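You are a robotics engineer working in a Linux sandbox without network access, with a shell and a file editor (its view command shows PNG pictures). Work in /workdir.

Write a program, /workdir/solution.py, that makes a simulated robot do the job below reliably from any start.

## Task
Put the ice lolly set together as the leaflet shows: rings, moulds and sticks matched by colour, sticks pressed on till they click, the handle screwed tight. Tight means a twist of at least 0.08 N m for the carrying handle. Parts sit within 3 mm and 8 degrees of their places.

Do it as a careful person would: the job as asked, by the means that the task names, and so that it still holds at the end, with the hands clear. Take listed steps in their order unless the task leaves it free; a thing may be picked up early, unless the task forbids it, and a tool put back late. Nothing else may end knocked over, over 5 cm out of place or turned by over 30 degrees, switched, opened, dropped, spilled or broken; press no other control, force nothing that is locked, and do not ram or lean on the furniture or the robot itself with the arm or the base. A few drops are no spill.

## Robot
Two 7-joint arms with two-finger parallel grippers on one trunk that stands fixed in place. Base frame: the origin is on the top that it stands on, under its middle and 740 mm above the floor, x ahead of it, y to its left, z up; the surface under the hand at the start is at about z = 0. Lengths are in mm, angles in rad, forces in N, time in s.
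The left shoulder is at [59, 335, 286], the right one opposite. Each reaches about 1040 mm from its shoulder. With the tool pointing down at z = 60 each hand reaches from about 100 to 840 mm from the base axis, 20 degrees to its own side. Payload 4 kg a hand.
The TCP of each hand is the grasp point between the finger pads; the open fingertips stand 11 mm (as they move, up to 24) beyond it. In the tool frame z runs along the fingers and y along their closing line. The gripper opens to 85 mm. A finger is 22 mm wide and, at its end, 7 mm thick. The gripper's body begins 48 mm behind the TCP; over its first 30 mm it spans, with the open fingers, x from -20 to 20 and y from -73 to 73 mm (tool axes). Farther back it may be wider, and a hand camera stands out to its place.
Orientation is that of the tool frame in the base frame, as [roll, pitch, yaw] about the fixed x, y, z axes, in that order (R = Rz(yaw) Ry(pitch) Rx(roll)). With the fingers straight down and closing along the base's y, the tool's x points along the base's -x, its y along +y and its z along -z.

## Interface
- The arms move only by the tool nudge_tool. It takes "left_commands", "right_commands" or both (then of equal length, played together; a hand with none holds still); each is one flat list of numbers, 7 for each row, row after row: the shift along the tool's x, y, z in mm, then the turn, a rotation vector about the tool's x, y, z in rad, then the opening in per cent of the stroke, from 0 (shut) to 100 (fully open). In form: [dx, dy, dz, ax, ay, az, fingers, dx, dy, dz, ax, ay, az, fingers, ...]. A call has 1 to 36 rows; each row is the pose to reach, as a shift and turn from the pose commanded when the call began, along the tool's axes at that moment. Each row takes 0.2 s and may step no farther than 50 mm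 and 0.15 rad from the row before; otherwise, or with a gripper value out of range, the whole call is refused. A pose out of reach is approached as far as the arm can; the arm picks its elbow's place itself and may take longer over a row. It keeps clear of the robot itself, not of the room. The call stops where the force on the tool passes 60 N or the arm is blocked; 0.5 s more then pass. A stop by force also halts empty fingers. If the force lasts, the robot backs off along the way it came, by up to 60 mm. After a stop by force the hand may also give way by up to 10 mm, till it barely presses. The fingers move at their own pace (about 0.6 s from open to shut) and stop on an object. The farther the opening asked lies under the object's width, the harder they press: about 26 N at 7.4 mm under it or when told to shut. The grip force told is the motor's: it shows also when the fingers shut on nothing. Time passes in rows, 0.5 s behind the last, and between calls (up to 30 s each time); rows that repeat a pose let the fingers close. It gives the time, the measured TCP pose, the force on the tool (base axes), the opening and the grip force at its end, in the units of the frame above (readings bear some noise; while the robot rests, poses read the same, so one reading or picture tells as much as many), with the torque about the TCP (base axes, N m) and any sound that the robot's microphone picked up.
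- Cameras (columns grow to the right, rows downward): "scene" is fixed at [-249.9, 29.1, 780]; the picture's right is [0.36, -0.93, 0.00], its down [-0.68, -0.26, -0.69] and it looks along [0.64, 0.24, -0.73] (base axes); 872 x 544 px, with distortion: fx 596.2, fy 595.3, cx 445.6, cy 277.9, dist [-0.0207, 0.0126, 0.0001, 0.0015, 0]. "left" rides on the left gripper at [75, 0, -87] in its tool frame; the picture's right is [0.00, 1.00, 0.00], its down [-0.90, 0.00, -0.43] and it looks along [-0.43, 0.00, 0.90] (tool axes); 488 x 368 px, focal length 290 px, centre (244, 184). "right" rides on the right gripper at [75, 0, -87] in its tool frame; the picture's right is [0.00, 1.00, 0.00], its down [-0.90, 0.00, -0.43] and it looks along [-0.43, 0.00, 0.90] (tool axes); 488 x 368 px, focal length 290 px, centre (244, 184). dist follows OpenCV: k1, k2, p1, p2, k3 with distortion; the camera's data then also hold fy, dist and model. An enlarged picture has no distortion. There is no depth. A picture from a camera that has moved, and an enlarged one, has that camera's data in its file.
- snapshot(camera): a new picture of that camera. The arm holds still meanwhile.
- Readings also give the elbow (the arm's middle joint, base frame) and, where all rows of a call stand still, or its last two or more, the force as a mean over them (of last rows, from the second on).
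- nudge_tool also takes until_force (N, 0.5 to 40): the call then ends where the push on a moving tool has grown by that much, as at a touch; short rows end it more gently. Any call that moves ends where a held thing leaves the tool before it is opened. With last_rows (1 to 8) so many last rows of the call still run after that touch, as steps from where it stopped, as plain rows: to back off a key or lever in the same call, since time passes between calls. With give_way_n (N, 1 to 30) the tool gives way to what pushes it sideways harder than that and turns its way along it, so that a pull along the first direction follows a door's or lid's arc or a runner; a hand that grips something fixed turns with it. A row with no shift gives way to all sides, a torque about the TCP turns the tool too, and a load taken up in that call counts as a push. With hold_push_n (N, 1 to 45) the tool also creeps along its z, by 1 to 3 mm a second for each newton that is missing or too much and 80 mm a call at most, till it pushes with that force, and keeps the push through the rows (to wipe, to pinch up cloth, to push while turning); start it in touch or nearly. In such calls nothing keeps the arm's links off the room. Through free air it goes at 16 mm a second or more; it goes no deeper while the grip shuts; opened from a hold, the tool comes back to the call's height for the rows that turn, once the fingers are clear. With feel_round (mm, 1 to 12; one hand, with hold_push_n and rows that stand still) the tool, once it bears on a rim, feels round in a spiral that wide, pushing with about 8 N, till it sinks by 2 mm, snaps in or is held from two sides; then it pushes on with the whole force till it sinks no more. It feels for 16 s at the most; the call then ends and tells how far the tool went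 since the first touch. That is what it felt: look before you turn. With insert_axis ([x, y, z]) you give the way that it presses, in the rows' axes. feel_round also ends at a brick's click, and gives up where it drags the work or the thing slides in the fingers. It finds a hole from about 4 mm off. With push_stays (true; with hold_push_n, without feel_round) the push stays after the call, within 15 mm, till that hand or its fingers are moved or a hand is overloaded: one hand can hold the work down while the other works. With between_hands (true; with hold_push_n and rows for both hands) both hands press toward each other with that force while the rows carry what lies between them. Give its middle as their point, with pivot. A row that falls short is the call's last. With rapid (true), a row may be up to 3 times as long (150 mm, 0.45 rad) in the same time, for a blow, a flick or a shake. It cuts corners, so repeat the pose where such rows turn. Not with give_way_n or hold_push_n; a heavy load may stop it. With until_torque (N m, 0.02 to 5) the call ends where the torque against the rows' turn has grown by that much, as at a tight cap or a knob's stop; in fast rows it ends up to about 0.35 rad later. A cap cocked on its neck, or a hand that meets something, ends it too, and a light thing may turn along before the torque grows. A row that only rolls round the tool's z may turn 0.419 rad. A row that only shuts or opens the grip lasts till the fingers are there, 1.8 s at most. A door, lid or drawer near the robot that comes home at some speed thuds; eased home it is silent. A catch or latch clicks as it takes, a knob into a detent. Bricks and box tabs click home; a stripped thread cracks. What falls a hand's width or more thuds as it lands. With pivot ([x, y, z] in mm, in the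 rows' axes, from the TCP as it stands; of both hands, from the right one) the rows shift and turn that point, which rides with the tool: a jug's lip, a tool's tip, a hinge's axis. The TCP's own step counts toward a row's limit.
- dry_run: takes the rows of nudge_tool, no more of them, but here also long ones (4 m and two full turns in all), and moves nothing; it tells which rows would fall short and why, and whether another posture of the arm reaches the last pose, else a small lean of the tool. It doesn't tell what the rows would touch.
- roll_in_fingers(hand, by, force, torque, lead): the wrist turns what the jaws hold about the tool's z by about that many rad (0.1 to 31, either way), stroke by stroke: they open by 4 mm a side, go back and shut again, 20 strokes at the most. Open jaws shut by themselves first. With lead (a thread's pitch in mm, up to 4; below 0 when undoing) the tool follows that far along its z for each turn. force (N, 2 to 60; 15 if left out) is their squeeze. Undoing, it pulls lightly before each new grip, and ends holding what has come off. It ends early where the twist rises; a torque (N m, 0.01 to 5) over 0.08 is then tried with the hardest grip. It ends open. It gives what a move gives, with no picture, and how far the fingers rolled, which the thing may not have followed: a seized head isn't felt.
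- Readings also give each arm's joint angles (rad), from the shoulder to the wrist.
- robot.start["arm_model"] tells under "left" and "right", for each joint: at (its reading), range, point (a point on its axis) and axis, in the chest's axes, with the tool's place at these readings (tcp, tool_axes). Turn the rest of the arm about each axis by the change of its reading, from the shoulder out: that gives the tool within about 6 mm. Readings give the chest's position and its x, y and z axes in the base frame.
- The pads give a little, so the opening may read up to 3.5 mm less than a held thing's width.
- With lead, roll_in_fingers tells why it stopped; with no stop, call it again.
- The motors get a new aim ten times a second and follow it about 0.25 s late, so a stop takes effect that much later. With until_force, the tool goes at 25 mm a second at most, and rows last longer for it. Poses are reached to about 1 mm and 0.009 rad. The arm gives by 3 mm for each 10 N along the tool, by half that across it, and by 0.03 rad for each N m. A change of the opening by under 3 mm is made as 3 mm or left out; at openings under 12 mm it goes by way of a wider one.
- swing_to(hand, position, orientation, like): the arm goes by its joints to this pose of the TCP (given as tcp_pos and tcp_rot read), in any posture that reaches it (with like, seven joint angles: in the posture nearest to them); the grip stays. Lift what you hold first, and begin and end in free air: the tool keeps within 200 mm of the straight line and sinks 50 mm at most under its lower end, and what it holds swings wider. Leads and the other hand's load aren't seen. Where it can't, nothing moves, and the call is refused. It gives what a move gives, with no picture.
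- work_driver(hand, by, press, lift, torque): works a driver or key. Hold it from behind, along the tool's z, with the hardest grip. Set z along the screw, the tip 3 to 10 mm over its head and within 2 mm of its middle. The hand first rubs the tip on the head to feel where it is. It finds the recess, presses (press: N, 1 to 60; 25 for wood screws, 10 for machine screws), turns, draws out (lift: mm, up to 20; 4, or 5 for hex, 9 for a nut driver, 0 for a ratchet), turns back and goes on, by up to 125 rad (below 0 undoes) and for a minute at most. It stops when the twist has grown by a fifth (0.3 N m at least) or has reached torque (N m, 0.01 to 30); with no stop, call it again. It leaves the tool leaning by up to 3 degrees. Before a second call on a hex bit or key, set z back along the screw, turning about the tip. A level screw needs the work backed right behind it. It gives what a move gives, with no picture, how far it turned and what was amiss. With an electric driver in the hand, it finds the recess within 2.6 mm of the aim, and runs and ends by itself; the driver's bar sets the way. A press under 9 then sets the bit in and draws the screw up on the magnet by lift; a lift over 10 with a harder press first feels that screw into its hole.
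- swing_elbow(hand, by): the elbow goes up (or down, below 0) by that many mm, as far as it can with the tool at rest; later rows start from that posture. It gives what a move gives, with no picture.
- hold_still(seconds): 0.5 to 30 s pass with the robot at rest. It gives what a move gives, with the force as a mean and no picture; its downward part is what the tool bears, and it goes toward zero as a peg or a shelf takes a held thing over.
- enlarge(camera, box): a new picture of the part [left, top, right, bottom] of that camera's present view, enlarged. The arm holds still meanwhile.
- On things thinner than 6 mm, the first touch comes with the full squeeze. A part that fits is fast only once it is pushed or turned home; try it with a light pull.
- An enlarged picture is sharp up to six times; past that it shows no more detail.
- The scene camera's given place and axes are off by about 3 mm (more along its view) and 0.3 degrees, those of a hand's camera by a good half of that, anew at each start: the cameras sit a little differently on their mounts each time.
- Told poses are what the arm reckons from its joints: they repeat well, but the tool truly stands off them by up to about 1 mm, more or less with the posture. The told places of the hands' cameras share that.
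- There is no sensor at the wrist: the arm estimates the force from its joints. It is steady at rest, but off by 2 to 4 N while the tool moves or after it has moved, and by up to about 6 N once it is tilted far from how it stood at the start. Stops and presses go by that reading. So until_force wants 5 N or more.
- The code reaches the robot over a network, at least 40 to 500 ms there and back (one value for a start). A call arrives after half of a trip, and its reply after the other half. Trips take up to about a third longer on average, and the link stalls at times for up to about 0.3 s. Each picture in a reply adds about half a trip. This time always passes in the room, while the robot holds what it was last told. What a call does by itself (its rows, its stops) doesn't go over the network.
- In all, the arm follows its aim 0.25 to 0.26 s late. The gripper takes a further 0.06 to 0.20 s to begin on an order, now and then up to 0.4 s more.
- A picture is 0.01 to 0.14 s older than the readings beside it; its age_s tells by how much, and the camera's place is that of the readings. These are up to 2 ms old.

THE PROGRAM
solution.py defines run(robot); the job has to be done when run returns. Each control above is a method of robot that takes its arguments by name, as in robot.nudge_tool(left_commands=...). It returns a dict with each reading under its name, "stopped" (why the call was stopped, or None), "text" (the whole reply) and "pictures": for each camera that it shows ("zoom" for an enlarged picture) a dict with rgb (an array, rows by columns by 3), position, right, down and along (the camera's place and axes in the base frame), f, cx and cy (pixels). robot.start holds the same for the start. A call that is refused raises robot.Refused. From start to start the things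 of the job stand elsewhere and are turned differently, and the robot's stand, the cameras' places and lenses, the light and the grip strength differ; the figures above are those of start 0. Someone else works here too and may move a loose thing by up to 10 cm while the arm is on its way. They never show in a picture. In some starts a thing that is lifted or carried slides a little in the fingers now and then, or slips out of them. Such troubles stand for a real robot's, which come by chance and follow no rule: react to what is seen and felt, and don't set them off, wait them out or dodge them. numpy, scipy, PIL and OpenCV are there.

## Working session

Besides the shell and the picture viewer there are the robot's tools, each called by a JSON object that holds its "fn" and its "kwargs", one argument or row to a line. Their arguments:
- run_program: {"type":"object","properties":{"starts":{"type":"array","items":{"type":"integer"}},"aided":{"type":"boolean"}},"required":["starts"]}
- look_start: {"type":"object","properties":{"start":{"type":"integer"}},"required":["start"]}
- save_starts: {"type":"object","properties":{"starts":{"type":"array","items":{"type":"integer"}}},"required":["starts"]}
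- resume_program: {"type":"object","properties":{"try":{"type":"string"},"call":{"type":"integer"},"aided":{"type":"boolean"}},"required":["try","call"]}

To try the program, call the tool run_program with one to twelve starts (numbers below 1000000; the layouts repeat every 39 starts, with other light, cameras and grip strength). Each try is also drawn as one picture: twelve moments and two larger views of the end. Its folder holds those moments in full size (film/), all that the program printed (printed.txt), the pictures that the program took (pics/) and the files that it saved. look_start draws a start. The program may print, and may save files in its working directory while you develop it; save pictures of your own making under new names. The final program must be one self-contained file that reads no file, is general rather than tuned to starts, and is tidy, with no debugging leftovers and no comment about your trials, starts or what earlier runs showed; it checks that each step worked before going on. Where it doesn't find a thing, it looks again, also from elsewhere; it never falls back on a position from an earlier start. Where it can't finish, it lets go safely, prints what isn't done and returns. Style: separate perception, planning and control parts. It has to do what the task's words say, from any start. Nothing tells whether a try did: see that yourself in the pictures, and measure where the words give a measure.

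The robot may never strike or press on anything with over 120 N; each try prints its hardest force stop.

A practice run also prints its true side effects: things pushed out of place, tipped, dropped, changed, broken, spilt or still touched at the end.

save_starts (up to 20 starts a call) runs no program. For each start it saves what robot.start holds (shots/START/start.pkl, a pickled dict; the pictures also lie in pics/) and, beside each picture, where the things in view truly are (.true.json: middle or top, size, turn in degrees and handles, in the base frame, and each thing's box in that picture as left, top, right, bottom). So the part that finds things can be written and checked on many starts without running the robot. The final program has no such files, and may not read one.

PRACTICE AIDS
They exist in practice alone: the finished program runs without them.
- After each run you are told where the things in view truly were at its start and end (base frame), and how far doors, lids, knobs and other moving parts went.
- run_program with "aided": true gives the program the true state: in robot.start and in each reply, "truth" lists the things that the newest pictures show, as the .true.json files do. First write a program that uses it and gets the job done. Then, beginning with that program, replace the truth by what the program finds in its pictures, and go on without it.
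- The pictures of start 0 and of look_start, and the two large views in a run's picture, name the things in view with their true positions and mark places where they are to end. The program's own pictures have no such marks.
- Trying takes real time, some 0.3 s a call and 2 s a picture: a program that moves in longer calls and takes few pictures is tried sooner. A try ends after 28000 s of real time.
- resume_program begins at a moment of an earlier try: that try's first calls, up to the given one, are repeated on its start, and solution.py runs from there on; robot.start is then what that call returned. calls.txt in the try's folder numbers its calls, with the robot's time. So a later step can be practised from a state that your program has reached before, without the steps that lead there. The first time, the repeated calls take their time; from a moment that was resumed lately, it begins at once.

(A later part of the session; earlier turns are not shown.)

```bash
cd /workdir && cat src/00_head* src/10_shapes* src/20_view*
```

```text
"""Puts the ice lolly set together: moulds into the rings, sticks onto the moulds, handle onto the stud.

The file runs from the bottom layer up: geometry, shapes, perception, planning, control, the job.
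Lengths are in mm, angles in rad, forces in N, torques in N m; places are in the robot's base frame.
"""
import itertools
from contextlib import contextmanager, suppress
from dataclasses import dataclass, replace
from functools import cache, cached_property
from typing import NamedTuple

import cv2
import numpy as np
from scipy import ndimage
from scipy.sparse.csgraph import dijkstra
from scipy.spatial.transform import Rotation

HANDS = ("left", "right")
COLOURS = ("blue", "green", "red")
X, Y, UP = np.eye(3)


# ======================================================================================
# Geometry
# ======================================================================================

def norm(v):
    return np.linalg.norm(v, axis=-1)


def unit(v):
    v = np.asarray(v, float)
    return v / np.maximum(norm(v), 1e-9)[..., None]


def wrap(angle):
    return (angle + np.pi) % (2 * np.pi) - np.pi


def ramp(value, zero, one):
    return np.clip((value - zero) / (one - zero), 0, 1)


def heading(angle):
    """Level unit vector(s) at this angle from the base's x."""
    return np.stack([np.cos(angle), np.sin(angle), np.zeros_like(angle, dtype=float)], -1)


def turn(axis, angle):
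    """Rotation matrices about one unit axis, for one angle or an array of them."""
    k = np.array([[0, -axis[2], axis[1]], [axis[2], 0, -axis[0]], [-axis[1], axis[0], 0]], float)
    angle = np.asarray(angle, float)[..., None, None]
    return np.eye(3) + np.sin(angle) * k + (1 - np.cos(angle)) * (k @ k)


def from_rotvec(v):
    return Rotation.from_rotvec(v).as_matrix()


def to_rotvec(rot):
    return Rotation.from_matrix(rot).as_rotvec()


def angle_between(a, b):
    return float(np.arccos(np.clip(unit(a) @ unit(b), -1, 1)))


def rotation_onto(a, b):
    """The smallest rotation that takes direction a to direction b."""
    return from_rotvec(unit(np.cross(a, b)) * angle_between(a, b))


def frame_about(axis):
    """Frame(s) whose z is this axis and whose y is level."""
    side = unit(np.cross(UP, axis) + 1e-6 * Y)
    return np.stack([np.cross(side, axis), side, axis], -1)


def pointing_down(yaw):
    """Tool axes with the fingers straight down and the camera's side towards this yaw."""
    return np.column_stack([heading(yaw), np.cross(-UP, heading(yaw)), -UP])


@dataclass
class Pose:
    """A place and axes; both may carry a leading batch dimension."""
    pos: np.ndarray
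    rot: np.ndarray

    def __getitem__(self, index):
        return Pose(self.pos[index], self.rot[index])

    def __matmul__(self, other):
        return Pose(self.pos + (self.rot @ other.pos[..., None])[..., 0], self.rot @ other.rot)

    def inverse(self):
        back = np.swapaxes(self.rot, -1, -2)
        return Pose(-(back @ self.pos[..., None])[..., 0], back)

    def apply(self, points):
        """Points (K, 3) given in these axes, in the outer frame: (..., K, 3)."""
        return points @ np.swapaxes(self.rot, -1, -2) + self.pos[..., None, :]

    def local(self, points):
        """Points of the outer frame in these axes."""
        return (points - self.pos) @ self.rot

    def local_columns(self, points):
        """As local, but quicker for many points (3, N) of single precision."""
        return np.float32(self.rot.T) @ (points - np.float32(self.pos)[:, None])

    def shifted(self, by):
        return Pose(self.pos + by, self.rot)

    def backed(self, by):
        """Drawn back along its own z."""
        return Pose(self.pos - by * self.rot[..., 2], self.rot)


ORIGIN = Pose(np.zeros(3), np.eye(3))


def flat_pose(x, y, yaw):
    return Pose(np.stack([x, y, np.zeros_like(x, dtype=float)], -1), turn(UP, yaw))


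def axial_pose(foot, axis=UP):
    return Pose(np.asarray(foot, float), frame_about(unit(axis)))


# ======================================================================================
# Solids. Each tells its distance from points (3, N), and its outline as seen from an eye:
# points on it, with outward normals that stand square to the line of sight.
# ======================================================================================

OUTLINE_STEP = 2.5


@dataclass(eq=False)
class Box:
    """Its outline is that of its +z face."""
    pose: Pose
    half: np.ndarray
    tint: str = "pale"

    @classmethod
    def spanning(cls, low, high, frame=ORIGIN, tint="pale"):
        low, high = np.array(low, float), np.array(high, float)
        return cls(frame @ ORIGIN.shifted((low + high) / 2), (high - low) / 2, tint)

    @property
    def bounds(self):
        return self.pose.pos, norm(self.half)

    def distance(self, points):
        over = np.abs(self.pose.local_columns(points)) - self.half[:, None].astype(np.float32)
        return np.sqrt((np.maximum(over, 0) ** 2).sum(0)) + np.minimum(over.max(0), 0)

    def corners(self):
        return self.pose.apply(self.half * list(itertools.product((-1, 1), repeat=3)))

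    def outline(self, eye):
        points, normals = [], []
        for out, along in ((X, Y), (-X, Y), (Y, X), (-Y, X)):
            span = self.half @ along
            edge = self.half * (out + UP) + np.arange(4 - span, span - 3, 2 * OUTLINE_STEP)[:, None] * along
            normal = unit(np.cross(along, edge - self.pose.local(eye)))
            points.append(edge)
            normals.append(normal * np.sign(normal @ out)[:, None])
        return self.pose.apply(np.vstack(points)), np.vstack(normals) @ self.pose.rot.T


class Profile:
    """The side view of a turned body: corners (height, radius) from its foot to its top."""

    CELL, BORDER = 0.25, 30.0

    def __init__(self, *corners):
        self.corners = np.array([(corners[0][0], 0), *corners, (corners[-1][0], 0)], float)
        self.length, self.radius = self.corners.max(0)
        heights = np.arange(-self.BORDER, self.length + self.BORDER, self.CELL)[:, None]
        inside = np.arange(0, self.radius + self.BORDER, self.CELL) < self.radius_at(heights)
        self.field = self.CELL * (ndimage.distance_transform_edt(~inside) - ndimage.distance_transform_edt(inside))
        self.field -= np.sign(self.field) * self.CELL / 2

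    def radius_at(self, height):
        return np.interp(height, *self.corners.T, left=0, right=0)

    def distance(self, height, radius):
        row, column = (height + self.BORDER) / self.CELL, radius / self.CELL
        near_row, near_column = np.clip(row, 0, len(self.field) - 1), np.minimum(column, self.field.shape[1] - 1)
        beyond = self.CELL * np.sqrt((row - near_row) ** 2 + (column - near_column) ** 2)
        return self.field[(near_row + 0.5).astype(int), (near_column + 0.5).astype(int)] + beyond

    @cached_property
    def slopes(self):
        """The outward normal of each side, as its angle above the level."""
        rise, spread = np.diff(self.corners, axis=0).T
        return np.arctan2(-spread, rise)

    @cached_property
    def rims(self):
        """Samples round the corners: height, radius, azimuth, and the range of their normals' slopes."""
        return np.array([(height, radius, azimuth, low, high)
                         for (height, radius), low, high in zip(self.corners[1:], self.slopes, self.slopes[1:])
                         for azimuth in np.linspace(0, 2 * np.pi, int(2 * np.pi * radius / OUTLINE_STEP), False)]).T

    @cached_property
    def flanks(self):
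        """Samples along the sides: height, radius and their normals' slope."""
        return np.array([(*(a + (b - a) * (height - a[0]) / (b[0] - a[0])), slope)
                         for a, b, slope in zip(self.corners, self.corners[1:], self.slopes)
                         for height in np.arange(a[0] + 1, b[0], OUTLINE_STEP)]).T

    def outline(self, eye):
        height, radius, slope = self.flanks
        facing = (radius + np.tan(slope) * (height - eye[2])) / max(np.hypot(*eye[:2]), 1e-6)
        edge_on = np.abs(facing) < 1
        samples = [np.array([height[edge_on], radius[edge_on],
                             np.arctan2(eye[1], eye[0]) + side * np.arccos(facing[edge_on]), slope[edge_on]])
                   for side in (-1, 1)]
        height, radius, azimuth, low, high = self.rims
        slope = np.arctan((heading(azimuth) @ eye - radius) / (height - eye[2] + 1e-6))
        samples.append(np.array([height, radius, azimuth, slope])[:, (low <= slope) & (slope <= high)])
        height, radius, azimuth, slope = np.hstack(samples)[..., None]
        out = heading(azimuth[:, 0])
        return radius * out + height * UP, np.cos(slope) * out + np.sin(slope) * UP


@dataclass(eq=False)
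class Turned:
    pose: Pose
    profile: Profile
    tint: str = "pale"

    @property
    def bounds(self):
        half = self.profile.length / 2
        return self.pose.pos + half * self.pose.rot[:, 2], np.hypot(half, self.profile.radius)

    def distance(self, points):
        x, y, z = self.pose.local_columns(points)
        return self.profile.distance(z, np.sqrt(x * x + y * y))

    def outline(self, eye):
        points, normals = self.profile.outline(self.pose.local(eye))
        return self.pose.apply(points), normals @ self.pose.rot.T


@dataclass(eq=False)
class Balls:
    centres: np.ndarray
    radii: np.ndarray
    tint = None

    @cached_property
    def bounds(self):
        middle = self.centres.mean(0)
        return middle, (norm(self.centres - middle) + self.radii).max()

    def distance(self, points):
        squares = (points ** 2).sum(0) - 2 * self.centres @ points + (self.centres ** 2).sum(-1)[:, None]
        return (np.sqrt(np.maximum(squares, 0)) - self.radii[:, None]).min(0)


def gaps(solids, centres, radii=0.0, far=40.0):
    """The gap from each sphere (..., 3) to the nearest solid, capped at far."""
    points = np.ascontiguousarray(centres.reshape(-1, 3).T, np.float32)
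    sizes = np.broadcast_to(np.float32(radii), centres.shape[:-1]).ravel()
    gap = np.full(len(sizes), far, np.float32)
    if len(sizes):
        low, high, largest, squares = points.min(1), points.max(1), sizes.max(), (points ** 2).sum(0)
        for solid in solids:
            middle, reach = solid.bounds
            within = reach + far + largest
            if norm(middle - np.clip(middle, low, high)) < within:
                near = slice(None) if reach > 200 else np.flatnonzero(
                    squares - np.float32(2 * middle) @ points < np.float32(within ** 2 - middle @ middle))
                gap[near] = np.minimum(gap[near], solid.distance(points[:, near]) - sizes[near])
    return gap.reshape(centres.shape[:-1])


# ======================================================================================
# The shapes of the set, of the things round it and of the robot
# ======================================================================================

PROFILES = {
    "mould": Profile((0, 12.7), (1.5, 14.2), (30, 14.2), (62, 17.9), (78, 17.9)),
    "stick": Profile((0, 2.8), (2, 4.25), (49, 4.25), (49, 14.6), (53, 14.6), (53, 20.5), (55.5, 21), (57.5, 20.4),
                     (58, 7.5), (92, 7.5), (95, 4.6)),
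    "handle": Profile((0, 10), (16, 10), (34, 7), (105, 7), (111, 15.6), (127, 15.6), (132, 12)),
}
COUNTS = {"mould": 2, "stick": 2, "handle": 1}    # of each colour
STAND_FLOOR, RING_TOP, BOSS_TOP, STUD_TOP = 10.0, 36.0, 30.0, 44.0
RING_COLOURS = ("red", "green", "blue") * 2       # anticlockwise from the stand's own x
RING_FLOORS = 60 * heading(np.arange(6) * np.pi / 3) + STAND_FLOOR * UP
RING = Profile((0, 19), (RING_TOP - STAND_FLOOR, 19))
STICK_SEAT = 25.0                                 # a clicked stick's foot above its mould's foot
THREAD_START, THREAD_PITCH = 35.0, 1.25           # the handle's foot where it meets the thread


def panel(foot, top, width, tint):
    """A card that leans from a foot line to a top line, both along x; its +z face is on the -y side."""
    foot, top = np.array(foot, float), np.array(top, float)
    slope = unit(top - foot)
    frame = Pose(foot, np.column_stack([X, slope, np.cross(X, slope)]))
    return Box.spanning((-width / 2, 0, -4), (width / 2, norm(top - foot), 0), frame, tint)


# Solids without a tint are kept clear of, but not looked for.
FIXTURES = {
    "stand": [Turned(ORIGIN, Profile((0, 88), (STAND_FLOOR, 88))),
              Turned(ORIGIN, Profile((0, 12), (BOSS_TOP, 10), (BOSS_TOP, 4), (STUD_TOP, 4)), None),
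              *(Turned(axial_pose(floor), RING, colour) for floor, colour in zip(RING_FLOORS, RING_COLOURS))],
    "leaflet": [panel((0, -96.5, 1), (0, 58.5, 265), 420, "pale"), panel((0, 92.5, 0), (0, 58.5, 262), 420, None),
                Box.spanning((-205, -75, 0), (205, 85, 25), tint=None)],
    "stick board": [Box.spanning((-100, -115, 0), (100, 115, 8)),
                    *(Box.spanning((x - 17, -100, 8), (x + 17, 100, 60)) for x in (0, -70)),
                    Box.spanning((62, -4, 8), (70, 4, 22), tint=None)],
    "mould board": [Box.spanning((-72, -110, 8), (72, 110, 24)), Box.spanning((-75, -115, 0), (75, 115, 8))],
}
# The holes and pegs that hold a part upright: where its foot stands, and how far it must rise to come free.
SOCKETS = {
    ("mould", "mould board"): (np.array([(x, y, 8) for x in (-36, 36) for y in (-70, 0, 70)], float), 16.0),
    ("stick", "stick board"): (np.array([(x, y, 11) for x in (-70, 0) for y in (-70, 0, 70)], float), 49.0),
    ("handle", "stick board"): (np.array([(66, 0, 8)], float), 14.0),
    ("mould", "stand"): (RING_FLOORS, RING_TOP - STAND_FLOOR),
    ("stick", "stand"): (RING_FLOORS + STICK_SEAT * UP, 53.0),
    ("handle", "stand"): (np.array([BOSS_TOP * UP]), STUD_TOP - BOSS_TOP),
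}


@dataclass(eq=False)
class Thing:
    """A fixture or a part; a part's z runs along it, from its foot."""
    kind: str
    colour: str
    pose: Pose
    support: float = 0.0          # the share of its outline that the pictures bear out
    load: tuple = ()              # parts that move with a fixture, in its frame

    @property
    def name(self):
        return f"{self.colour} {self.kind}" if self.colour in COLOURS else self.kind

    @property
    def length(self):
        return PROFILES[self.kind].length if self.kind in PROFILES else 0.0

    @property
    def axis(self):
        return self.pose.rot[:, 2]

    def at(self, height):
        return self.pose.pos + np.multiply.outer(height, self.axis)

    @property
    def middle(self):
        return self.at(self.length / 2)

    def placed(self, pose):
        return replace(self, pose=pose)

    def carried(self, by):
        """The thing as it stands when the frame that it is given in has this pose."""
        return self.placed(by @ self.pose)

    def offset_from(self, other):
        """How far apart two estimates of a thing are, at their worst."""
        if self.kind in PROFILES:
            ends = np.array([0, self.length])
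            return norm(self.at(ends) - other.at(ends)).max()
        return norm(self.pose.apply(RING_FLOORS) - other.pose.apply(RING_FLOORS)).max()

    @cached_property
    def solids(self):
        if self.kind in PROFILES:
            return [Turned(self.pose, PROFILES[self.kind], self.colour)]
        return [replace(solid, pose=self.pose @ solid.pose) for solid in FIXTURES[self.kind] + solids_of(self.load)]

    def skin(self):
        return self.pose.apply(skin_points(self.kind))


@cache
def skin_points(kind):
    """Points all over a part's surface, in its own frame."""
    profile = PROFILES[kind]
    heights = np.arange(4, profile.length, 8.0)
    rings = [*profile.corners[1:-1], *zip(heights, profile.radius_at(heights))]
    return np.vstack([radius * heading(np.linspace(0, 2 * np.pi, int(radius / 2) + 4, False)) + height * UP
                      for height, radius in rings])


def sockets(kind, fixture):
    return fixture.pose.apply(SOCKETS.get((kind, fixture.kind), [np.zeros((0, 3))])[0])


def holder_of(part, fixtures):
    """The fixture in whose socket a part stands, or None."""
    for fixture in fixtures:
        leeway = (8, 8, 13 if fixture.kind == "stand" else 22)
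        if part.axis[2] > 0.93 and (norm((sockets(part.kind, fixture) - part.pose.pos) / leeway) < 1).any():
            return fixture
    return None


def solids_of(things):
    return [solid for thing in things for solid in thing.solids]


TABLE = Box.spanning((-2000, -2000, -400), (2000, 2000, 0), tint=None)
# The mast between the arms: its foot, bracket and pole.
MAST = [Turned(ORIGIN, Profile((0, 48), (70, 48)), None), Box.spanning((-50, -30, 70), (84, 30, 118), tint=None),
        Box.spanning((-30, -30, 0), (30, 30, 900), axial_pose((10, 0, 100), (-0.18, 0, 1)), None)]
COLUMN = Profile((0, 54), (336, 54))              # an arm's fixed first link

STROKE = 85.0


def fingertip(width):
    """How far the fingertips stand beyond the TCP at this opening."""
    return float(np.interp(width, (0, 17, 38, 60, 85), (24, 23.5, 22, 18.5, 11)))


def finger_balls(width):
    """Spheres (x, y, z, radius in the tool frame) that fill the finger on the +y side, and its linkage."""
    tip, pad = fingertip(width), width / 2
    knuckle = np.array([pad + 22, tip - 50])
    crank = np.array([np.interp(width, (0, 38, 85), (53, 60, 62)), np.interp(width, (0, 38, 85), (-63, -73, -87))])
    finger = [(x, pad + 3, tip - 3, 3.3) for x in (-7.7, 0, 7.7)]
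    finger += [(x, pad + y, tip - 1, 1.2) for x in (-9.8, 9.8) for y in (1.2, 5.3)]
    finger += [(x, pad + 3, tip - z, 3) for x in (-8, 8) for z in (9, 16, 23, 30)]
    finger += [(x, pad + 7, tip - z, 7) for x in (-3, 3) for z in (12, 22, 32)]
    linkage = [(x, pad + 9, tip - 44, 9) for x in (-6, 6)]
    linkage += [(x, *(knuckle + (crank - knuckle) * t), 8.5) for x in (-6, 6) for t in (0, 0.33, 0.67, 1)]
    linkage += [(x, (pad + 7) * (1 - t) + 13 * t, (tip - 44) * (1 - t) - 78 * t, 8) for x in (-12, 12) for t in (0.25, 0.6)]
    return np.array(finger), np.array(linkage)


@cache
def gripper_balls(width):
    """Spheres that fill the gripper, its camera and the wrist, in the tool frame: centres and radii."""
    finger = np.vstack(finger_balls(width))
    rows = [*finger, *finger * (1, -1, 1, 1), (0, 0, -67, 20), (0, -23, -85, 21), (0, 23, -85, 21)]
    rows += [(*(26 * heading(a)[:2]), -115, 15) for a in np.arange(8) * np.pi / 4]
    rows += [(0, 0, z, 41) for z in (-140, -170, -200, -230)] + [(0, 0, z, 48) for z in (-265, -305)]
    rows += [(-42, 0, -96, 19), (-42, 0, -110, 19), (82, 0, -100, 20), (54, 0, -114, 9)]
    rows += [(62, y, -152, 15) for y in (-33, -11, 11, 33)] + [(42, y, -152, 15) for y in (-33, 33)]
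    rows = np.array(rows, float)
    return rows[:, :3], rows[:, 3]


# ======================================================================================
# Perception: pictures
# ======================================================================================

TINTS = (*COLOURS, "pale")


def chroma(rgb):
    """Two measures that shade hardly changes: red against green, and how bluish a pixel is.

    Wood, card and white plastic differ in the second alone."""
    red, green, blue = cv2.split(np.log(cv2.GaussianBlur(rgb, (0, 0), 0.7) + 6))
    return red - green + 0.47 * (blue - green), blue - green


class Eye:
    """What is learnt about a hand's camera: how it sees the table's wood, and how it sits on its mount."""

    def __init__(self):
        self.wood = None
        self.mount = ORIGIN

    def balance(self, views):
        measures = np.array([chroma(view.rgb[:len(view.rgb) * 3 // 5]) for view in views])
        self.wood = float(np.median(measures[:, 0])), float(np.percentile(measures[:, 1], 35))


class View:
    """One picture of a hand's camera."""

    def __init__(self, picture, eye, tool, width):
        self.eye, self.rgb = eye, picture["rgb"].astype(np.float32)
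        axes = np.column_stack([picture[name] for name in ("right", "down", "along")])
        self.told = Pose(np.array(picture["position"], float), Rotation.from_matrix(axes).as_matrix())
        self.focal, self.centre = picture["f"], np.array([picture["cx"], picture["cy"]]) - 0.5
        self.open = self.beside_fingers(tool, width)

    @property
    def camera(self):
        return self.told @ self.eye.mount

    def project(self, points):
        local = self.camera.local(points)
        return self.centre + self.focal * local[..., :2] / np.maximum(local[..., 2:], 1)

    def beside_fingers(self, tool, width):
        """The pixels that the hand's own fingers don't hide."""
        mask = np.ones(self.rgb.shape[:2], np.float32)
        corners = np.array(list(itertools.product((-1, 1), repeat=3)))
        for balls in finger_balls(width):
            points = (balls[:, None, :3] + (balls[:, None, 3:] + 0.7) * corners).reshape(-1, 3)
            for side in (1, -1):
                self.blank(mask, tool.apply(points * (1, side, 1)))
        return mask

    def blank(self, mask, points):
        """Sets the mask to 0 where the hull of these points is."""
        if len(points):
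            cv2.fillConvexPoly(mask, cv2.convexHull(np.clip(self.project(points), -2e4, 2e4).astype(np.int32)), 0)

    def beside(self, solids, margin=0.0):
        """The pixels that these turned solids don't cover."""
        mask, circle = np.ones_like(self.open), heading(np.arange(24) * np.pi / 12)
        for solid in solids:
            rings = [solid.pose.apply((radius + margin) * circle + height * UP) for height, radius in solid.profile.corners]
            for points in map(np.vstack, zip(rings, rings[1:])):
                self.blank(mask, points[self.camera.local(points)[:, 2] > 20])
        return mask

    @cached_property
    def tints(self):
        """How much each pixel has of each tint. Pale runs from the table's wood, at 0, to white, at 1."""
        ruddy, bluish = (measure - wood for measure, wood in zip(chroma(self.rgb), self.eye.wood))
        light = np.log(cv2.GaussianBlur(self.rgb[..., 1], (0, 0), 0.7) + 6)
        dark = np.clip(np.median(light[:len(light) * 3 // 5]) - light, 0, 0.8)
        blue = ramp(bluish + 0.3 * dark, 0.44, 0.66) * ramp(ruddy, 0.2, 0.1)      # its flanks mirror the wood
        green = ramp(ruddy, -0.08, -0.32) * ramp(bluish, 0.55, 0.35)
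        red = ramp(ruddy, 0.08, 0.3)
        pale = np.clip(bluish / 0.4, -0.2, 1) * np.maximum(1 - blue - green - red, 0)
        return np.dstack([blue, green, red, pale]).astype(np.float32)

    def sample(self, image, points):
        """The image's values at points (N, K, 3); 0 outside it."""
        return cv2.remap(image, self.project(points).astype(np.float32), None, cv2.INTER_LINEAR)

    def covers(self, points):
        return self.sample(self.open, points[None])[0] > 0.99


# ======================================================================================
# Perception: fitting shapes to the edges in pictures
# ======================================================================================

@dataclass
class Edges:
    """Points on a thing's outline, and how far along their normals one picture has the edge."""
    points: np.ndarray
    normals: np.ndarray
    offsets: np.ndarray
    contrasts: np.ndarray
    pixel: float                  # a pixel's size at the thing


def open_outline(solid, view, others):
    """The part of a solid's outline that is in the picture, isn't hidden and has another tint behind it."""
    eye = view.camera.pos
    points, normals = solid.outline(eye)
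    keep = view.covers(points) if len(points) else np.zeros(0, bool)
    points, normals = points[keep], normals[keep]
    starts, sights = (points + 0.9 * normals)[:, None], unit(points - eye)[:, None]
    before = starts - sights * np.geomspace(3, 240, 40)[:, None]
    keep = gaps([other for other in others if other is not solid], before, far=1).min(-1, initial=1) > 0.3
    if isinstance(solid, Turned):
        alike = [other for other in others if other is not solid and other.tint == solid.tint != "pale"]
        keep &= gaps([solid], starts + sights * np.sinh(np.linspace(-2, 2, 51))[:, None] * 25, far=1).min(-1, initial=1) > 0.3
        keep &= gaps(alike, starts + sights * np.arange(-6, 250, 6)[:, None], far=3).min(-1, initial=3) > 1.5
    return points[keep], normals[keep]


def plain_contrast(view, probes, normals, pixel):
    """The steps in brightness, of either sign, that run along an outline; in shade, pale things show by these alone."""
    along = np.cross(normals, unit(probes[:, 0] - view.camera.pos))[:, None] * 2 * pixel
    light = [np.log(view.sample(view.rgb, probes + side * along) + 10) for side in (-1, 1)]
    first, second = (shade[:, 2:-6] - shade[:, 6:-2] for shade in light)
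    return 0.4 * ramp(norm(first + second) - norm(first - second), 0.08, 0.32)


def find_edges(solid, view, others, reach):
    """Looks up to reach mm to either side of the outline for a step from the solid's tint to another."""
    points, normals = open_outline(solid, view, others)
    if len(points) < 3:
        return None
    pixel = np.median(view.camera.local(points)[:, 2]) / view.focal
    step = max(pixel / 2, reach / 16)
    count = int(reach / step) + 2
    offsets = np.arange(-count - 4, count + 5) * step
    probes = points[:, None] + offsets[:, None] * normals[:, None]
    tint, rgb = view.sample(view.tints, probes)[..., TINTS.index(solid.tint)], view.sample(view.rgb, probes)
    contrast = np.clip((tint[:, :-8] - tint[:, 8:]) * (3 if solid.tint == "pale" else 1), 0, 1)
    if solid.tint == "pale":
        contrast = np.maximum(contrast, plain_contrast(view, probes, normals, pixel))
    steepness = norm(rgb[:, 5:-3] - rgb[:, 3:-5])
    in_view = view.sample(view.open, probes)
    merit = steepness * contrast * (1 - 0.4 * (offsets[4:-4] / offsets[-5]) ** 2) * in_view[:, :-8] * in_view[:, 8:]
    rows, best = np.arange(len(points)), merit[:, 1:-1].argmax(1) + 1
    low, peak, high = (steepness[rows, best + k] for k in (-1, 0, 1))
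    shift = np.clip((high - low) / np.maximum(2 * (2 * peak - low - high), 1e-3), -1, 1)
    return Edges(points, normals, offsets[best + 4] + shift * step, contrast[rows, best], pixel)


def twist_rows(edges, about, axes):
    """How each edge point moves along its normal with a shift and a turn about a point, in these axes."""
    return np.hstack([edges.normals @ axes, np.cross(edges.points - about, edges.normals) @ axes])


def twisted(pose, twist, about, axes):
    spin = from_rotvec(axes @ twist[3:])
    return Pose(about + spin @ (pose.pos - about) + axes @ twist[:3], spin @ pose.rot)


# How far a first estimate may be off: shifts and turns, one standard deviation each.
LOOSE = np.array([10, 10, 10, 0.3, 0.3, 0.3])
ON_THE_TABLE = np.array([10, 10, 0.15, 1e-4, 1e-4, 0.1])
CLOSE_UP_FIXTURE = np.array([10, 10, 0.5, 0.002, 0.002, 0.1])
CLOSE_UP_STANDING = np.array([6, 6, 0.7, 0.015, 0.015, 0.015])
CLOSE_UP_LYING = np.array([6, 6, 1.2, 0.04, 0.04, 0.1])
IN_ITS_SEAT = np.array([0.7, 0.7, 2, 0.005, 0.005, 0.005])
IN_THE_FINGERS = np.array([1, 0.8, 1, 0.015, 0.02, 0.02])         # these two in the tool's axes
SLID_IN_THE_FINGERS = np.array([3, 0.8, 3, 0.015, 0.06, 0.02])
SWELL = 0.3                       # how much fatter or thinner than it is a thing may look
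MOUNT = np.array([1.2, 1.2, 1.8, 0.003, 0.003, 0.003])


def fit(things, views, around=(), reaches=(7, 4, 2.5), spread=None, axes=ORIGIN.rot, eyes=()):
    """The things, moved until their outlines lie on the pictures' edges.

    around are the solids that may hide them. The mounts of the eyes named are set right as well."""
    if not things:
        return []
    spreads = [(LOOSE if thing.kind in PROFILES else ON_THE_TABLE) if spread is None else spread for thing in things]
    stiffness = np.concatenate([*spreads, *[MOUNT] * len(eyes), np.full(len(things), SWELL)]) ** -2.0
    moved = np.zeros(len(stiffness))
    for reach in reaches:
        others, found = [*around, *solids_of(things)], []
        for (index, thing), view in itertools.product(enumerate(things), views):
            for edges in filter(None, (find_edges(solid, view, others, reach) for solid in thing.solids if solid.tint)):
                rows = np.zeros((len(edges.points), len(things) + len(eyes), 6))
                rows[:, index] = twist_rows(edges, thing.middle, axes)
                if view.eye in eyes:
                    rows[:, len(things) + eyes.index(view.eye)] = -twist_rows(edges, view.camera.pos, view.camera.rot)
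                found.append((rows.reshape(len(rows), -1), edges.offsets, edges.contrasts,
                              np.full(len(rows), 0.3 + 0.7 * edges.pixel), np.full(len(rows), index)))
        if not found:
            return [replace(thing, support=0.0) for thing in things]
        rows, offsets, contrasts, noise, owners = map(np.concatenate, zip(*found))
        rows = np.hstack([rows, np.eye(len(things))[owners]])
        change, moved[-len(things):] = np.zeros(len(moved)), 0
        for tolerance in np.geomspace(reach / 1.5, reach / 5, 6):
            weights = contrasts / noise ** 2 / (1 + ((offsets - rows @ change) / tolerance) ** 2) ** 2
            change = np.linalg.solve(rows.T @ (rows * weights[:, None]) + np.diag(stiffness),
                                     rows.T @ (weights * offsets) - stiffness * moved)
        moved += change
        borne_out = (np.abs(offsets - rows @ change) < 0.4 + 1.1 * noise) * ramp(contrasts, 0.1, 0.4)
        twists = change[:-len(things)].reshape(-1, 6)
        things = [replace(thing, pose=twisted(thing.pose, twist, thing.middle, axes),
                          support=borne_out[owners == index].sum() / ((owners == index).sum() + 8))
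                  for (index, thing), twist in zip(enumerate(things), twists)]
        for eye, twist in zip(eyes, twists[len(things):]):
            eye.mount = eye.mount @ Pose(twist[:3], from_rotvec(twist[3:]))
    return things
```

```bash
cd /workdir && cat src/30_find* src/35_scene*
```

```text
# ======================================================================================
# Perception: finding things in a set of pictures
# ======================================================================================

SURE = 0.7                        # the support from which on a part isn't looked for any more


class Volume:
    """For each cell of the space over the table, the mean of the tints that the pictures show there."""

    USUAL, WIDE = np.array([[(-20, -440, 0), (800, 720, 176)], [(-220, -520, 0), (980, 1040, 176)]], float)
    CELL = 4.0

    def __init__(self, views, fixtures, wide=False):
        self.low, high = self.WIDE if wide else self.USUAL
        self.shape = ((high - self.low) / self.CELL).astype(int)
        self.values = np.zeros((*self.shape[[2, 1, 0]], len(TINTS)), np.float32)
        blocks = [solid.corners() for solid in solids_of(fixtures) if isinstance(solid, Box)]
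        images = [without_white(view, fixtures) for view in views]
        self.seen = np.full(self.values.shape[:3], 0.5, np.float32)
        for layer, (values, seen) in enumerate(zip(self.values, self.seen)):
            for view, image in zip(views, images):
                tints, weight = self.layer(view, image, layer * self.CELL, blocks)
                values += tints * weight[..., None]
                seen += weight
            values /= seen[..., None]

    def layer(self, view, image, z, blocks):
        """A picture's tints laid on the level z, and where it sees that level past the blocks."""
        camera, size = view.camera, tuple(self.shape[:2])
        lens = np.array([[view.focal, 0, view.centre[0]], [0, view.focal, view.centre[1]], [0, 0, 1]])
        warp = lens @ camera.rot.T @ np.column_stack([self.CELL * X, self.CELL * Y, self.low + z * UP - camera.pos])
        tints, weight = (cv2.warpPerspective(source, warp, size, flags=cv2.INTER_LINEAR | cv2.WARP_INVERSE_MAP)
                         for source in (image, view.open))
        weight *= warp[2, 0] * np.arange(size[0]) + warp[2, 1] * np.arange(size[1])[:, None] + warp[2, 2] > 0
        for corners in blocks:
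            above = part_above(corners, z + 1)
            if len(above) and above[:, 2].max() < camera.pos[2] - 20:
                shadow = camera.pos + (above - camera.pos) * (camera.pos[2] - z) / (camera.pos[2] - above[:, 2:])
                cells = np.round((shadow - self.low)[:, :2] / self.CELL).astype(np.int32)
                cv2.fillConvexPoly(weight, cv2.convexHull(cells), 0)
        return tints, weight

    def read(self, points, tints):
        cells = np.clip(((points - self.low) / self.CELL + 0.5).astype(int), 0, self.shape - 1)
        return self.values[cells[..., 2], cells[..., 1], cells[..., 0], tints]

    def places(self, chosen):
        """The places of the cells chosen by a mask that begins at the table."""
        return self.low + self.CELL * np.argwhere(chosen)[:, ::-1]


def without_white(view, fixtures):
    """A picture's tints, less the white of the leaflet and the stand."""
    keep = np.ones(view.open.shape, np.float32)
    for fixture in fixtures:
        if fixture.kind in ("leaflet", "stand"):
            points = fixture.solids[0].outline(view.camera.pos)[0]
            view.blank(keep, points[view.camera.local(points)[:, 2] > 20])
    return np.dstack([view.tints[..., :-1], view.tints[..., -1] * cv2.erode(keep, np.ones((5, 5)))])


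def part_above(corners, z):
    """Points whose hull is the part of a convex body that lies above the level z."""
    high, low = corners[corners[:, 2] > z], corners[corners[:, 2] <= z]
    share = (high[:, None, 2:] - z) / (high[:, None, 2:] - low[:, 2:])
    return np.vstack([high, (high[:, None] + share * (low - high[:, None])).reshape(-1, 3)])


def distinct(things, apart, most):
    kept = []
    for thing in things:
        if all(thing.offset_from(other) > apart for other in kept):
            kept.append(thing)
            if len(kept) == most:
                break
    return kept


def propose_fixture(kind, volume, taken):
    """Likely places of a fixture: where its outline has its tints just inside, and not just outside."""
    probes = []
    for solid in FIXTURES[kind]:
        if solid.tint:
            points, normals = solid.outline(1e4 * UP)
            step = 1.0 if solid.tint in COLOURS else 0.3 if "board" in kind else 0.6
            probes += [(point - 3 * normal, point + 5 * normal, TINTS.index(solid.tint), step)
                       for point, normal in zip(points, normals) if point[2] < 150]
    inside, outside, tints, steps = map(np.array, zip(*probes[::len(probes) // 70]))
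    border, (width, height) = 60, volume.shape[:2]
    layer = cache(lambda z, tint: np.pad(volume.values[z, ..., tint], border, "edge"))
    best, yaws = np.zeros((2, height, width), np.float32)
    for yaw in np.arange(0, 2 * np.pi, np.radians(2 if kind == "leaflet" else 3)):
        cells = np.round(np.array([inside, outside]) @ turn(UP, yaw).T / volume.CELL).astype(int) + (border, border, 0)
        score = np.zeros_like(best)
        for (x, y, z), (u, v, _), tint, step in zip(*cells, tints, steps):
            rise = layer(z, tint)[y:y + height, x:x + width] - layer(z, tint)[v:v + height, u:u + width]
            score += np.clip(rise / np.float32(step), -0.3, 1)
        yaws[score > best] = yaw
        best = np.maximum(best, score)
    peaks = np.argwhere(best == ndimage.maximum_filter(best, 7))
    peaks = sorted(peaks, key=lambda peak: -best[tuple(peak)])[:60]
    things = [Thing(kind, "pale", flat_pose(*(volume.low[:2] + volume.CELL * np.array([x, y])), yaws[y, x]),
                    best[y, x] / len(tints)) for y, x in peaks]
    return [thing for thing in things if gaps(taken, thing.pose.apply(inside * 0.85 + UP)).min() > 0][:4]


@cache
def part_template(kind):
    """Points about a part's middle, for each of its slices: five within it, then one on either side."""
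    profile = PROFILES[kind]
    heights = np.array([*np.linspace(4, profile.length - 4, 9), *([54, 55, 56] if kind == "stick" else [])])
    radii = profile.radius_at(heights)[:, None, None]
    within, beside = np.array([0 * X, X, -X, Y, -Y]) * (radii - 4), np.array([Y, -Y]) * (radii + 6)
    return np.concatenate([within, beside], 1) + (heights[:, None, None] - profile.length / 2) * UP


def best_of_each_region(states, scores, count):
    regions = np.round(states[:, :2] / 40) @ (1000, 1)
    order = np.lexsort((-scores, regions))
    chosen = order[np.arange(len(order)) - np.searchsorted(regions[order], regions[order]) < count]
    chosen = chosen[np.argsort(-scores[chosen])[:1500]]
    return states[chosen], scores[chosen]


def propose_parts(kind, colour, volume, fixtures, solids, rng):
    """Likely poses of parts of one kind and colour: first those in the fixtures' sockets, then the loose ones.

    Random poses (middle and axis) walk uphill, towards having the tint within them and not beside them."""
    template, half = part_template(kind), PROFILES[kind].length / 2
    places = volume.places(volume.values[..., TINTS.index(colour)] > 0.4)
    places = places[(gaps(solids, places, far=9) > (8 if colour == "pale" else 2)) & (places[:, 2] < 130)]
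    if not len(places):
        return []

    def score(states):
        points = axial_pose(states[:, :3], states[:, 3:]).apply(template.reshape(-1, 3))
        tints = volume.read(points, TINTS.index(colour)).reshape(len(states), -1, 7)
        return (tints[..., :5].mean(-1) - (1.0 if colour == "pale" else 0.5) * tints[..., 5:].max(-1)).mean(-1)

    count = 80000 if colour == "pale" else 16000
    states = np.hstack([rng.choice(places, count) + rng.normal(0, 4, (count, 3)), unit(rng.normal(size=(count, 3)))])
    states, scores = best_of_each_region(states, np.concatenate([*map(score, np.split(states, 16))]), 25)
    for step in np.geomspace(5, 0.7, 50):
        tried = states + step * np.array([1, 1, 1, 0.04, 0.04, 0.04]) * rng.standard_normal(states.shape)
        tried_scores = score(tried)
        better = tried_scores > scores
        states[better], scores[better] = tried[better], tried_scores[better]
    states, scores = best_of_each_region(states, scores, 8)
    upright = np.array([(*(foot + half * UP), *UP) for fixture in fixtures for foot in sockets(kind, fixture)])
    best = [*(upright[(score(upright) > 0.2) | (kind == "handle")] if len(upright) else []), *states[scores > 0.25 * scores[0]]]
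    return distinct((Thing(kind, colour, axial_pose(state[:3] - half * unit(state[3:]), state[3:]))
                     for state in best), 18, 50)


def fixture_choices(kind, views, volume, taken):
    """The places of a fixture that the pictures bear out, each with its merit."""
    guesses = propose_fixture(kind, volume, taken)
    fits = [(guess, *fit([guess], views, taken, reaches=(10, 7, 4, 2.5))) for guess in guesses
            if guess.support > 0.55 * guesses[0].support]
    return {thing: guess.support + thing.support for guess, thing in fits if thing.support > 0.3}


def find_fixtures(views, eyes):
    """The fixtures that the pictures show, by kind.

    The stand comes first and sets the cameras' mounts right; the boards look much alike and are chosen as a pair."""
    found = {}
    for kinds in (["stand"], ["leaflet"], ["stick board", "mould board"]):
        volume, taken = Volume(views, list(found.values())), solids_of(found.values())
        merits = [fixture_choices(kind, views, volume, taken) for kind in kinds]
        choices = [things for things in itertools.product(*merits)
                   if all(norm(a.pose.pos - b.pose.pos) > 150 for a, b in itertools.combinations(things, 2))]
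        for thing in max(choices, key=lambda things: sum(map(dict.get, merits, things)), default=()):
            found[thing.kind], = fit([thing], views, taken, reaches=(4, 2.5), eyes=eyes if thing.kind == "stand" else ())
    return found


def rivals(a, b):
    """Whether two parts claim the same room; a stick may stand in a mould, and a part on the stand."""
    if {a.kind, b.kind} == {"mould", "stick"}:
        mould, stick = (a, b) if a.kind == "mould" else (b, a)
        if mould.axis @ stick.axis > 0.9 and norm(stick.at(53) - mould.at(mould.length)) < 14:
            return False
    return a.offset_from(b) < 12 or any((gaps(one.solids, other.skin(), far=1) < -1.5).mean() > 0.06
                                        for one, other in ((a, b), (b, a)))


def pick_out(candidates):
    """The best borne-out parts, no more than the set has of each, and no two in the same room."""
    parts = []
    for part in sorted(candidates, key=lambda part: -part.support):
        wanted = sum(other.name == part.name for other in parts) < COUNTS[part.kind]
        if wanted and part.support > 0.3 and not any(rivals(part, other) for other in parts):
            parts.append(part)
    return parts


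def sunk(part, fixtures, solids):
    """How deep a part that stands in no socket reaches into the solids."""
    return 0.0 if holder_of(part, fixtures) else -gaps(solids, part.skin(), far=1).min()


def afloat(part, fixtures):
    """Whether a part hangs in the air, higher than it could lie on another."""
    return not holder_of(part, fixtures) and gaps([TABLE, *solids_of(fixtures)], part.skin()).min() > 25


def brought_down(part, views, fixtures, solids):
    """A part that seems to hover, as one seen from afar may, is put on what is under it if the pictures allow."""
    drop = gaps(solids, part.skin()).min()
    if drop < 4 or holder_of(part, fixtures):
        return part
    lower, = fit([part.placed(part.pose.shifted(-drop * UP))], views, solids, (9, 6, 4, 2.5), CLOSE_UP_LYING)
    return lower if lower.support > part.support - 0.1 else part


def settled(part, fixtures, solids):
    """The part, moved a little up or down till it just bears on what is under it."""
    if holder := holder_of(part, fixtures):
        socket = min(sockets(part.kind, holder), key=lambda socket: norm(socket - part.pose.pos))
        if holder.kind != "stand":
            return part.placed(part.pose.shifted((socket - part.pose.pos) * UP))
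        return part if part.kind == "handle" else part.placed(axial_pose(socket))
    lifts = np.arange(-4, 4.1, 0.5)
    free = gaps(solids, part.skin() + lifts[:, None, None] * UP, far=2).min(-1) > -0.3
    return part.placed(part.pose.shifted(lifts[free.argmax()] * UP)) if free[-1] and not free[0] else part


def flipped(part):
    """The part turned end for end; a stick's disc stays where it is."""
    return part.placed(axial_pose(part.at(111 if part.kind == "stick" else part.length), -part.axis))


def find_parts(views, volume, fixtures, solids, certain, likely):
    """The parts, besides the certain ones, that the pictures show among these fixtures and other solids."""
    solids, rng = [*solids, *solids_of(fixtures)], np.random.default_rng(0)
    certain = [replace(part, support=1.0) for part in certain]
    candidates = [*certain, *(part for part in fit(likely, views, solids + solids_of(certain)) if part.support > SURE - 0.15)]
    for colour, kind in [*itertools.product(COLOURS[::-1], ("mould", "stick")), ("pale", "handle")]:
        tries = 12
        for guess in propose_parts(kind, colour, volume, fixtures, solids, rng):
            sure = [part for part in pick_out(candidates) if part.support > SURE]
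            if not tries or sum(part.name == guess.name for part in sure) == COUNTS[kind]:
                break
            if sunk(guess, fixtures, solids) > 13 or afloat(guess, fixtures) or any(rivals(guess, part) for part in sure):
                continue
            tries -= 1
            fitted = fit([guess], views, solids + solids_of(sure), reaches=(9, 6, 4, 2.5))
            if fitted[0].support > 0.3 and not holder_of(fitted[0], fixtures):
                fitted += fit([flipped(fitted[0])], views, solids + solids_of(sure), reaches=(9, 6, 4, 2.5))
            candidates += [part for part in fitted if sunk(part, fixtures, solids) < 4.5]
    return [part for part in pick_out(candidates) if part not in certain]


def find_wall(volume, leaflet):
    """The wall behind the leaflet: it begins at the line where the table's wood gives way to a paler tint."""
    along, across = np.arange(-800, 800, 8.0)[:, None], np.arange(90, 320, 4.0)[:, None, None]
    best, wall = -np.inf, None
    for skew in np.radians(np.arange(-20, 21)):
        frame = leaflet.pose @ Pose(np.zeros(3), turn(UP, skew))
        pale = volume.read(frame.apply(along * X + across * Y), TINTS.index("pale")).mean(-1)
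        steps = pale[4:] - pale[:-4]
        if steps.max() > best:
            best, start = steps.max(), across[steps.argmax()].item()
            wall = Box.spanning((-1500, start, 0), (1500, start + 300, 1500), frame, None)
    return wall


def find_bare_table(volume):
    """Places on a coarse grid where there is nothing but the table's wood for 90 mm round."""
    bare = (np.abs(volume.values[0]).sum(-1) < 0.3) & (volume.seen[0] > 1)
    roomy = ndimage.distance_transform_edt(np.pad(bare, 1))[1:-1, 1:-1] * volume.CELL > 90
    grid = np.zeros_like(roomy)
    grid[::5, ::5] = True
    return volume.places((roomy & grid)[None])


def find_clutter(volume, solids):
    """Balls round the broad patches of colour on the table that are none of these solids."""
    patches = ndimage.binary_opening(volume.values[0, ..., :len(COLOURS)].max(-1) > 0.7, iterations=4)
    places = volume.places(patches[None])[::10]
    places = places[gaps(solids, places, far=60) > 50]
    return [Balls(places + 15 * UP, np.full(len(places), 35.0))] if len(places) else []


# ======================================================================================
# Perception: the scene as far as it is known
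# ======================================================================================

SEEN = 0.45                       # the support from which on a close picture is taken to show a thing
GLIMPSED = 0.3                    # the same for a part that is known to have been there
TALLEST = 280.0                   # nothing on the table reaches higher


class Seat(NamedTuple):
    """A place on the stand: for a mould or a stick at one of the rings, or for the handle."""
    kind: str
    index: int = 0

    @property
    def colour(self):
        return "pale" if self.kind == "handle" else RING_COLOURS[self.index]


SEATS = [*(Seat(kind, ring) for kind in ("mould", "stick") for ring in range(6)), Seat("handle")]


class Scene:
    """The fixtures, the parts that are in no hand, and the surroundings."""

    def __init__(self, columns):
        self.robot = [*MAST, *columns]
        self.fixtures, self.parts = {}, []
        self.fastened = set()     # the seats whose stick has clicked, or whose handle is tight
        self.surroundings = [replace(TABLE, pose=TABLE.pose.shifted(TALLEST * UP))]       # till it has been seen
        self.bare = np.zeros((0, 3))

    @property
    def stand(self):
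        return self.fixtures["stand"]

    def solids(self, *without):
        things = [thing for thing in (*self.fixtures.values(), *self.parts) if thing not in without]
        return [*self.surroundings, *self.robot, *solids_of(things)]

    def seated(self, seat):
        """The part as it is to stand in a seat."""
        return Thing(seat.kind, seat.colour, axial_pose(sockets(seat.kind, self.stand)[seat.index]))

    def seat_of(self, part):
        if holder_of(part, [self.stand]):
            seat = Seat(part.kind, int(norm(sockets(part.kind, self.stand) - part.pose.pos).argmin()))
            return seat if seat.colour == part.colour else None
        return None

    def occupants(self):
        return {seat: part for part in self.parts if (seat := self.seat_of(part))}

    def loose(self):
        return [part for part in self.parts if not self.seat_of(part)]

    def settled(self, part, instead_of):
        return settled(part, self.fixtures.values(), self.solids(instead_of))

    def revise(self, old, new):
        self.parts[self.parts.index(old)] = new

    def move_stand(self, stand):
        """Takes the stand, with all that it carries, to be as newly found."""
        change = stand.pose @ self.stand.pose.inverse()
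        for part in self.occupants().values():
            self.revise(part, part.carried(change))
        self.fixtures["stand"] = replace(stand, load=())

    def check_part(self, part, views):
        """Fits a part to close pictures and returns it as they have it, or None if they don't show it."""
        if seat := self.seat_of(part):
            return self.occupants()[seat] if self.check_stand(views) and self.shows(seat, views) else None
        spread = CLOSE_UP_STANDING if part.axis[2] > 0.99 else CLOSE_UP_LYING
        found, = fit([part], views, self.solids(part), reaches=(9, 6, 4, 2), spread=spread)
        newest, = fit([found], views[-1:], self.solids(part), reaches=(2.5,), spread=IN_ITS_SEAT)
        if found.support < SEEN or newest.support < GLIMPSED:
            return None
        found = self.settled(found, part)
        self.revise(part, found)
        return found

    def check_stand(self, views):
        """Fits the stand and its load to close pictures; tells whether they agree with its being there."""
        occupants = self.occupants()
        load = tuple(self.seated(seat).carried(self.stand.pose.inverse()) for seat in occupants if seat.kind != "handle")
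        around = self.solids(self.stand, *(part for part in occupants.values() if part.kind != "handle"))
        stand, = fit([replace(self.stand, load=load)], views, around, reaches=(8, 5, 3, 2), spread=CLOSE_UP_FIXTURE)
        if stand.support > SEEN:
            self.move_stand(stand)
        ring_tops = sockets("mould", stand) + RING.length * UP
        return stand.support > SEEN or np.any([view.covers(ring_tops) for view in views], 0).sum() < 3

    def shows(self, seat, views):
        """Whether the pictures bear out the part in a seat; a stick vouches for the mould that it hides."""
        occupants = self.occupants()
        if seat.kind == "mould" and Seat("stick", seat.index) in occupants and self.shows(Seat("stick", seat.index), views):
            return True
        found, = fit([occupants[seat]], views, self.solids(occupants[seat]), reaches=(4, 2.5), spread=IN_ITS_SEAT)
        return found.support > GLIMPSED

    def take_in(self, views, eyes, held, wide):
        """Finds everything but the parts held anew in pictures of the whole table; tells whether they show the fixtures."""
        found = find_fixtures(views, eyes)
        if "stand" in found and "stand" in self.fixtures:
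            stand = found.pop("stand")
            if stand.pose.rot[:, 0] @ self.stand.pose.rot[:, 0] < 0:       # it looks the same from opposite sides
                stand = stand.placed(Pose(stand.pose.pos, stand.pose.rot @ turn(UP, np.pi)))
            self.move_stand(stand)
        self.fixtures.update(found)
        if len(self.fixtures) < len(FIXTURES):
            return False
        fixtures = list(self.fixtures.values())
        volume = Volume(views, fixtures, wide)
        riders = [part for seat, part in self.occupants().items() if self.shows(seat, views)]
        parts = find_parts(views, volume, fixtures, [TABLE, *self.robot], [*riders, *held], self.loose())
        things = fit([*fixtures, *parts], views, [*self.robot, *solids_of(riders)], reaches=(3, 2), eyes=eyes)
        self.fixtures, self.parts = dict(zip(self.fixtures, things)), [*riders, *things[len(fixtures):]]
        self.surroundings = [TABLE, find_wall(volume, self.fixtures["leaflet"]),
                             *find_clutter(volume, [*self.robot, *solids_of(things)])]
        self.parts = [self.settled(brought_down(part, views, fixtures, self.solids(part)), part) for part in self.parts]
        self.fastened &= set(self.occupants())
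        self.bare = find_bare_table(volume)
        return True


def check_held(held, view, tool, around):
    """The part in the fingers, in the tool frame, as a picture taken at this tool pose has it.

    One picture leaves much open, so the part is taken to sit as before unless another place explains clearly more."""
    def fitted(change, reaches, spread):
        return fit([held.carried(tool @ change)], [view], around, reaches, spread, tool.rot)[0]

    kept = fitted(ORIGIN, (4, 2.5, 1.5), IN_THE_FINGERS)
    if kept.support > 0.92:
        return kept.carried(tool.inverse())
    alike = [solid for solid in around if solid.tint == held.colour and isinstance(solid, Turned)]
    pixel = norm(tool.pos - view.camera.pos) / view.focal
    evidence = (2 * ramp(view.tints[..., TINTS.index(held.colour)], 0.1, 0.5) - 1) * view.open * view.beside(alike, 1)
    trust = 0.02 if held.colour == "pale" else 0.3                # in its tint; white in shade looks like wood

    def merit(part):
        """The outline borne out and the area of the right tint covered, less a toll for having moved."""
        area = (evidence * (1 - view.beside(part.solids))).sum() * pixel ** 2
        toll = 0 if part is kept else 13 + part.offset_from(kept)
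        return 100 * part.support + trust * area - (0.15 + 2 * trust) * toll

    down, grip = unit(tool.rot[2] * (-1, 0, -1)), np.array([0, 0, 12.0])
    changes = [Pose(grip - turn(Y, pivot) @ grip + slide, turn(Y, pivot)) for pivot in (0, 0.25, -0.25, 0.5, -0.5)
               for slide in (0 * X, 9 * down, 18 * down, 9 * held.axis, -9 * held.axis)]
    moved = [part for change in changes if (part := fitted(change, (8, 5, 3, 1.5), SLID_IN_THE_FINGERS)).support > SEEN]
    return max([kept, *moved], key=merit).carried(tool.inverse())
```

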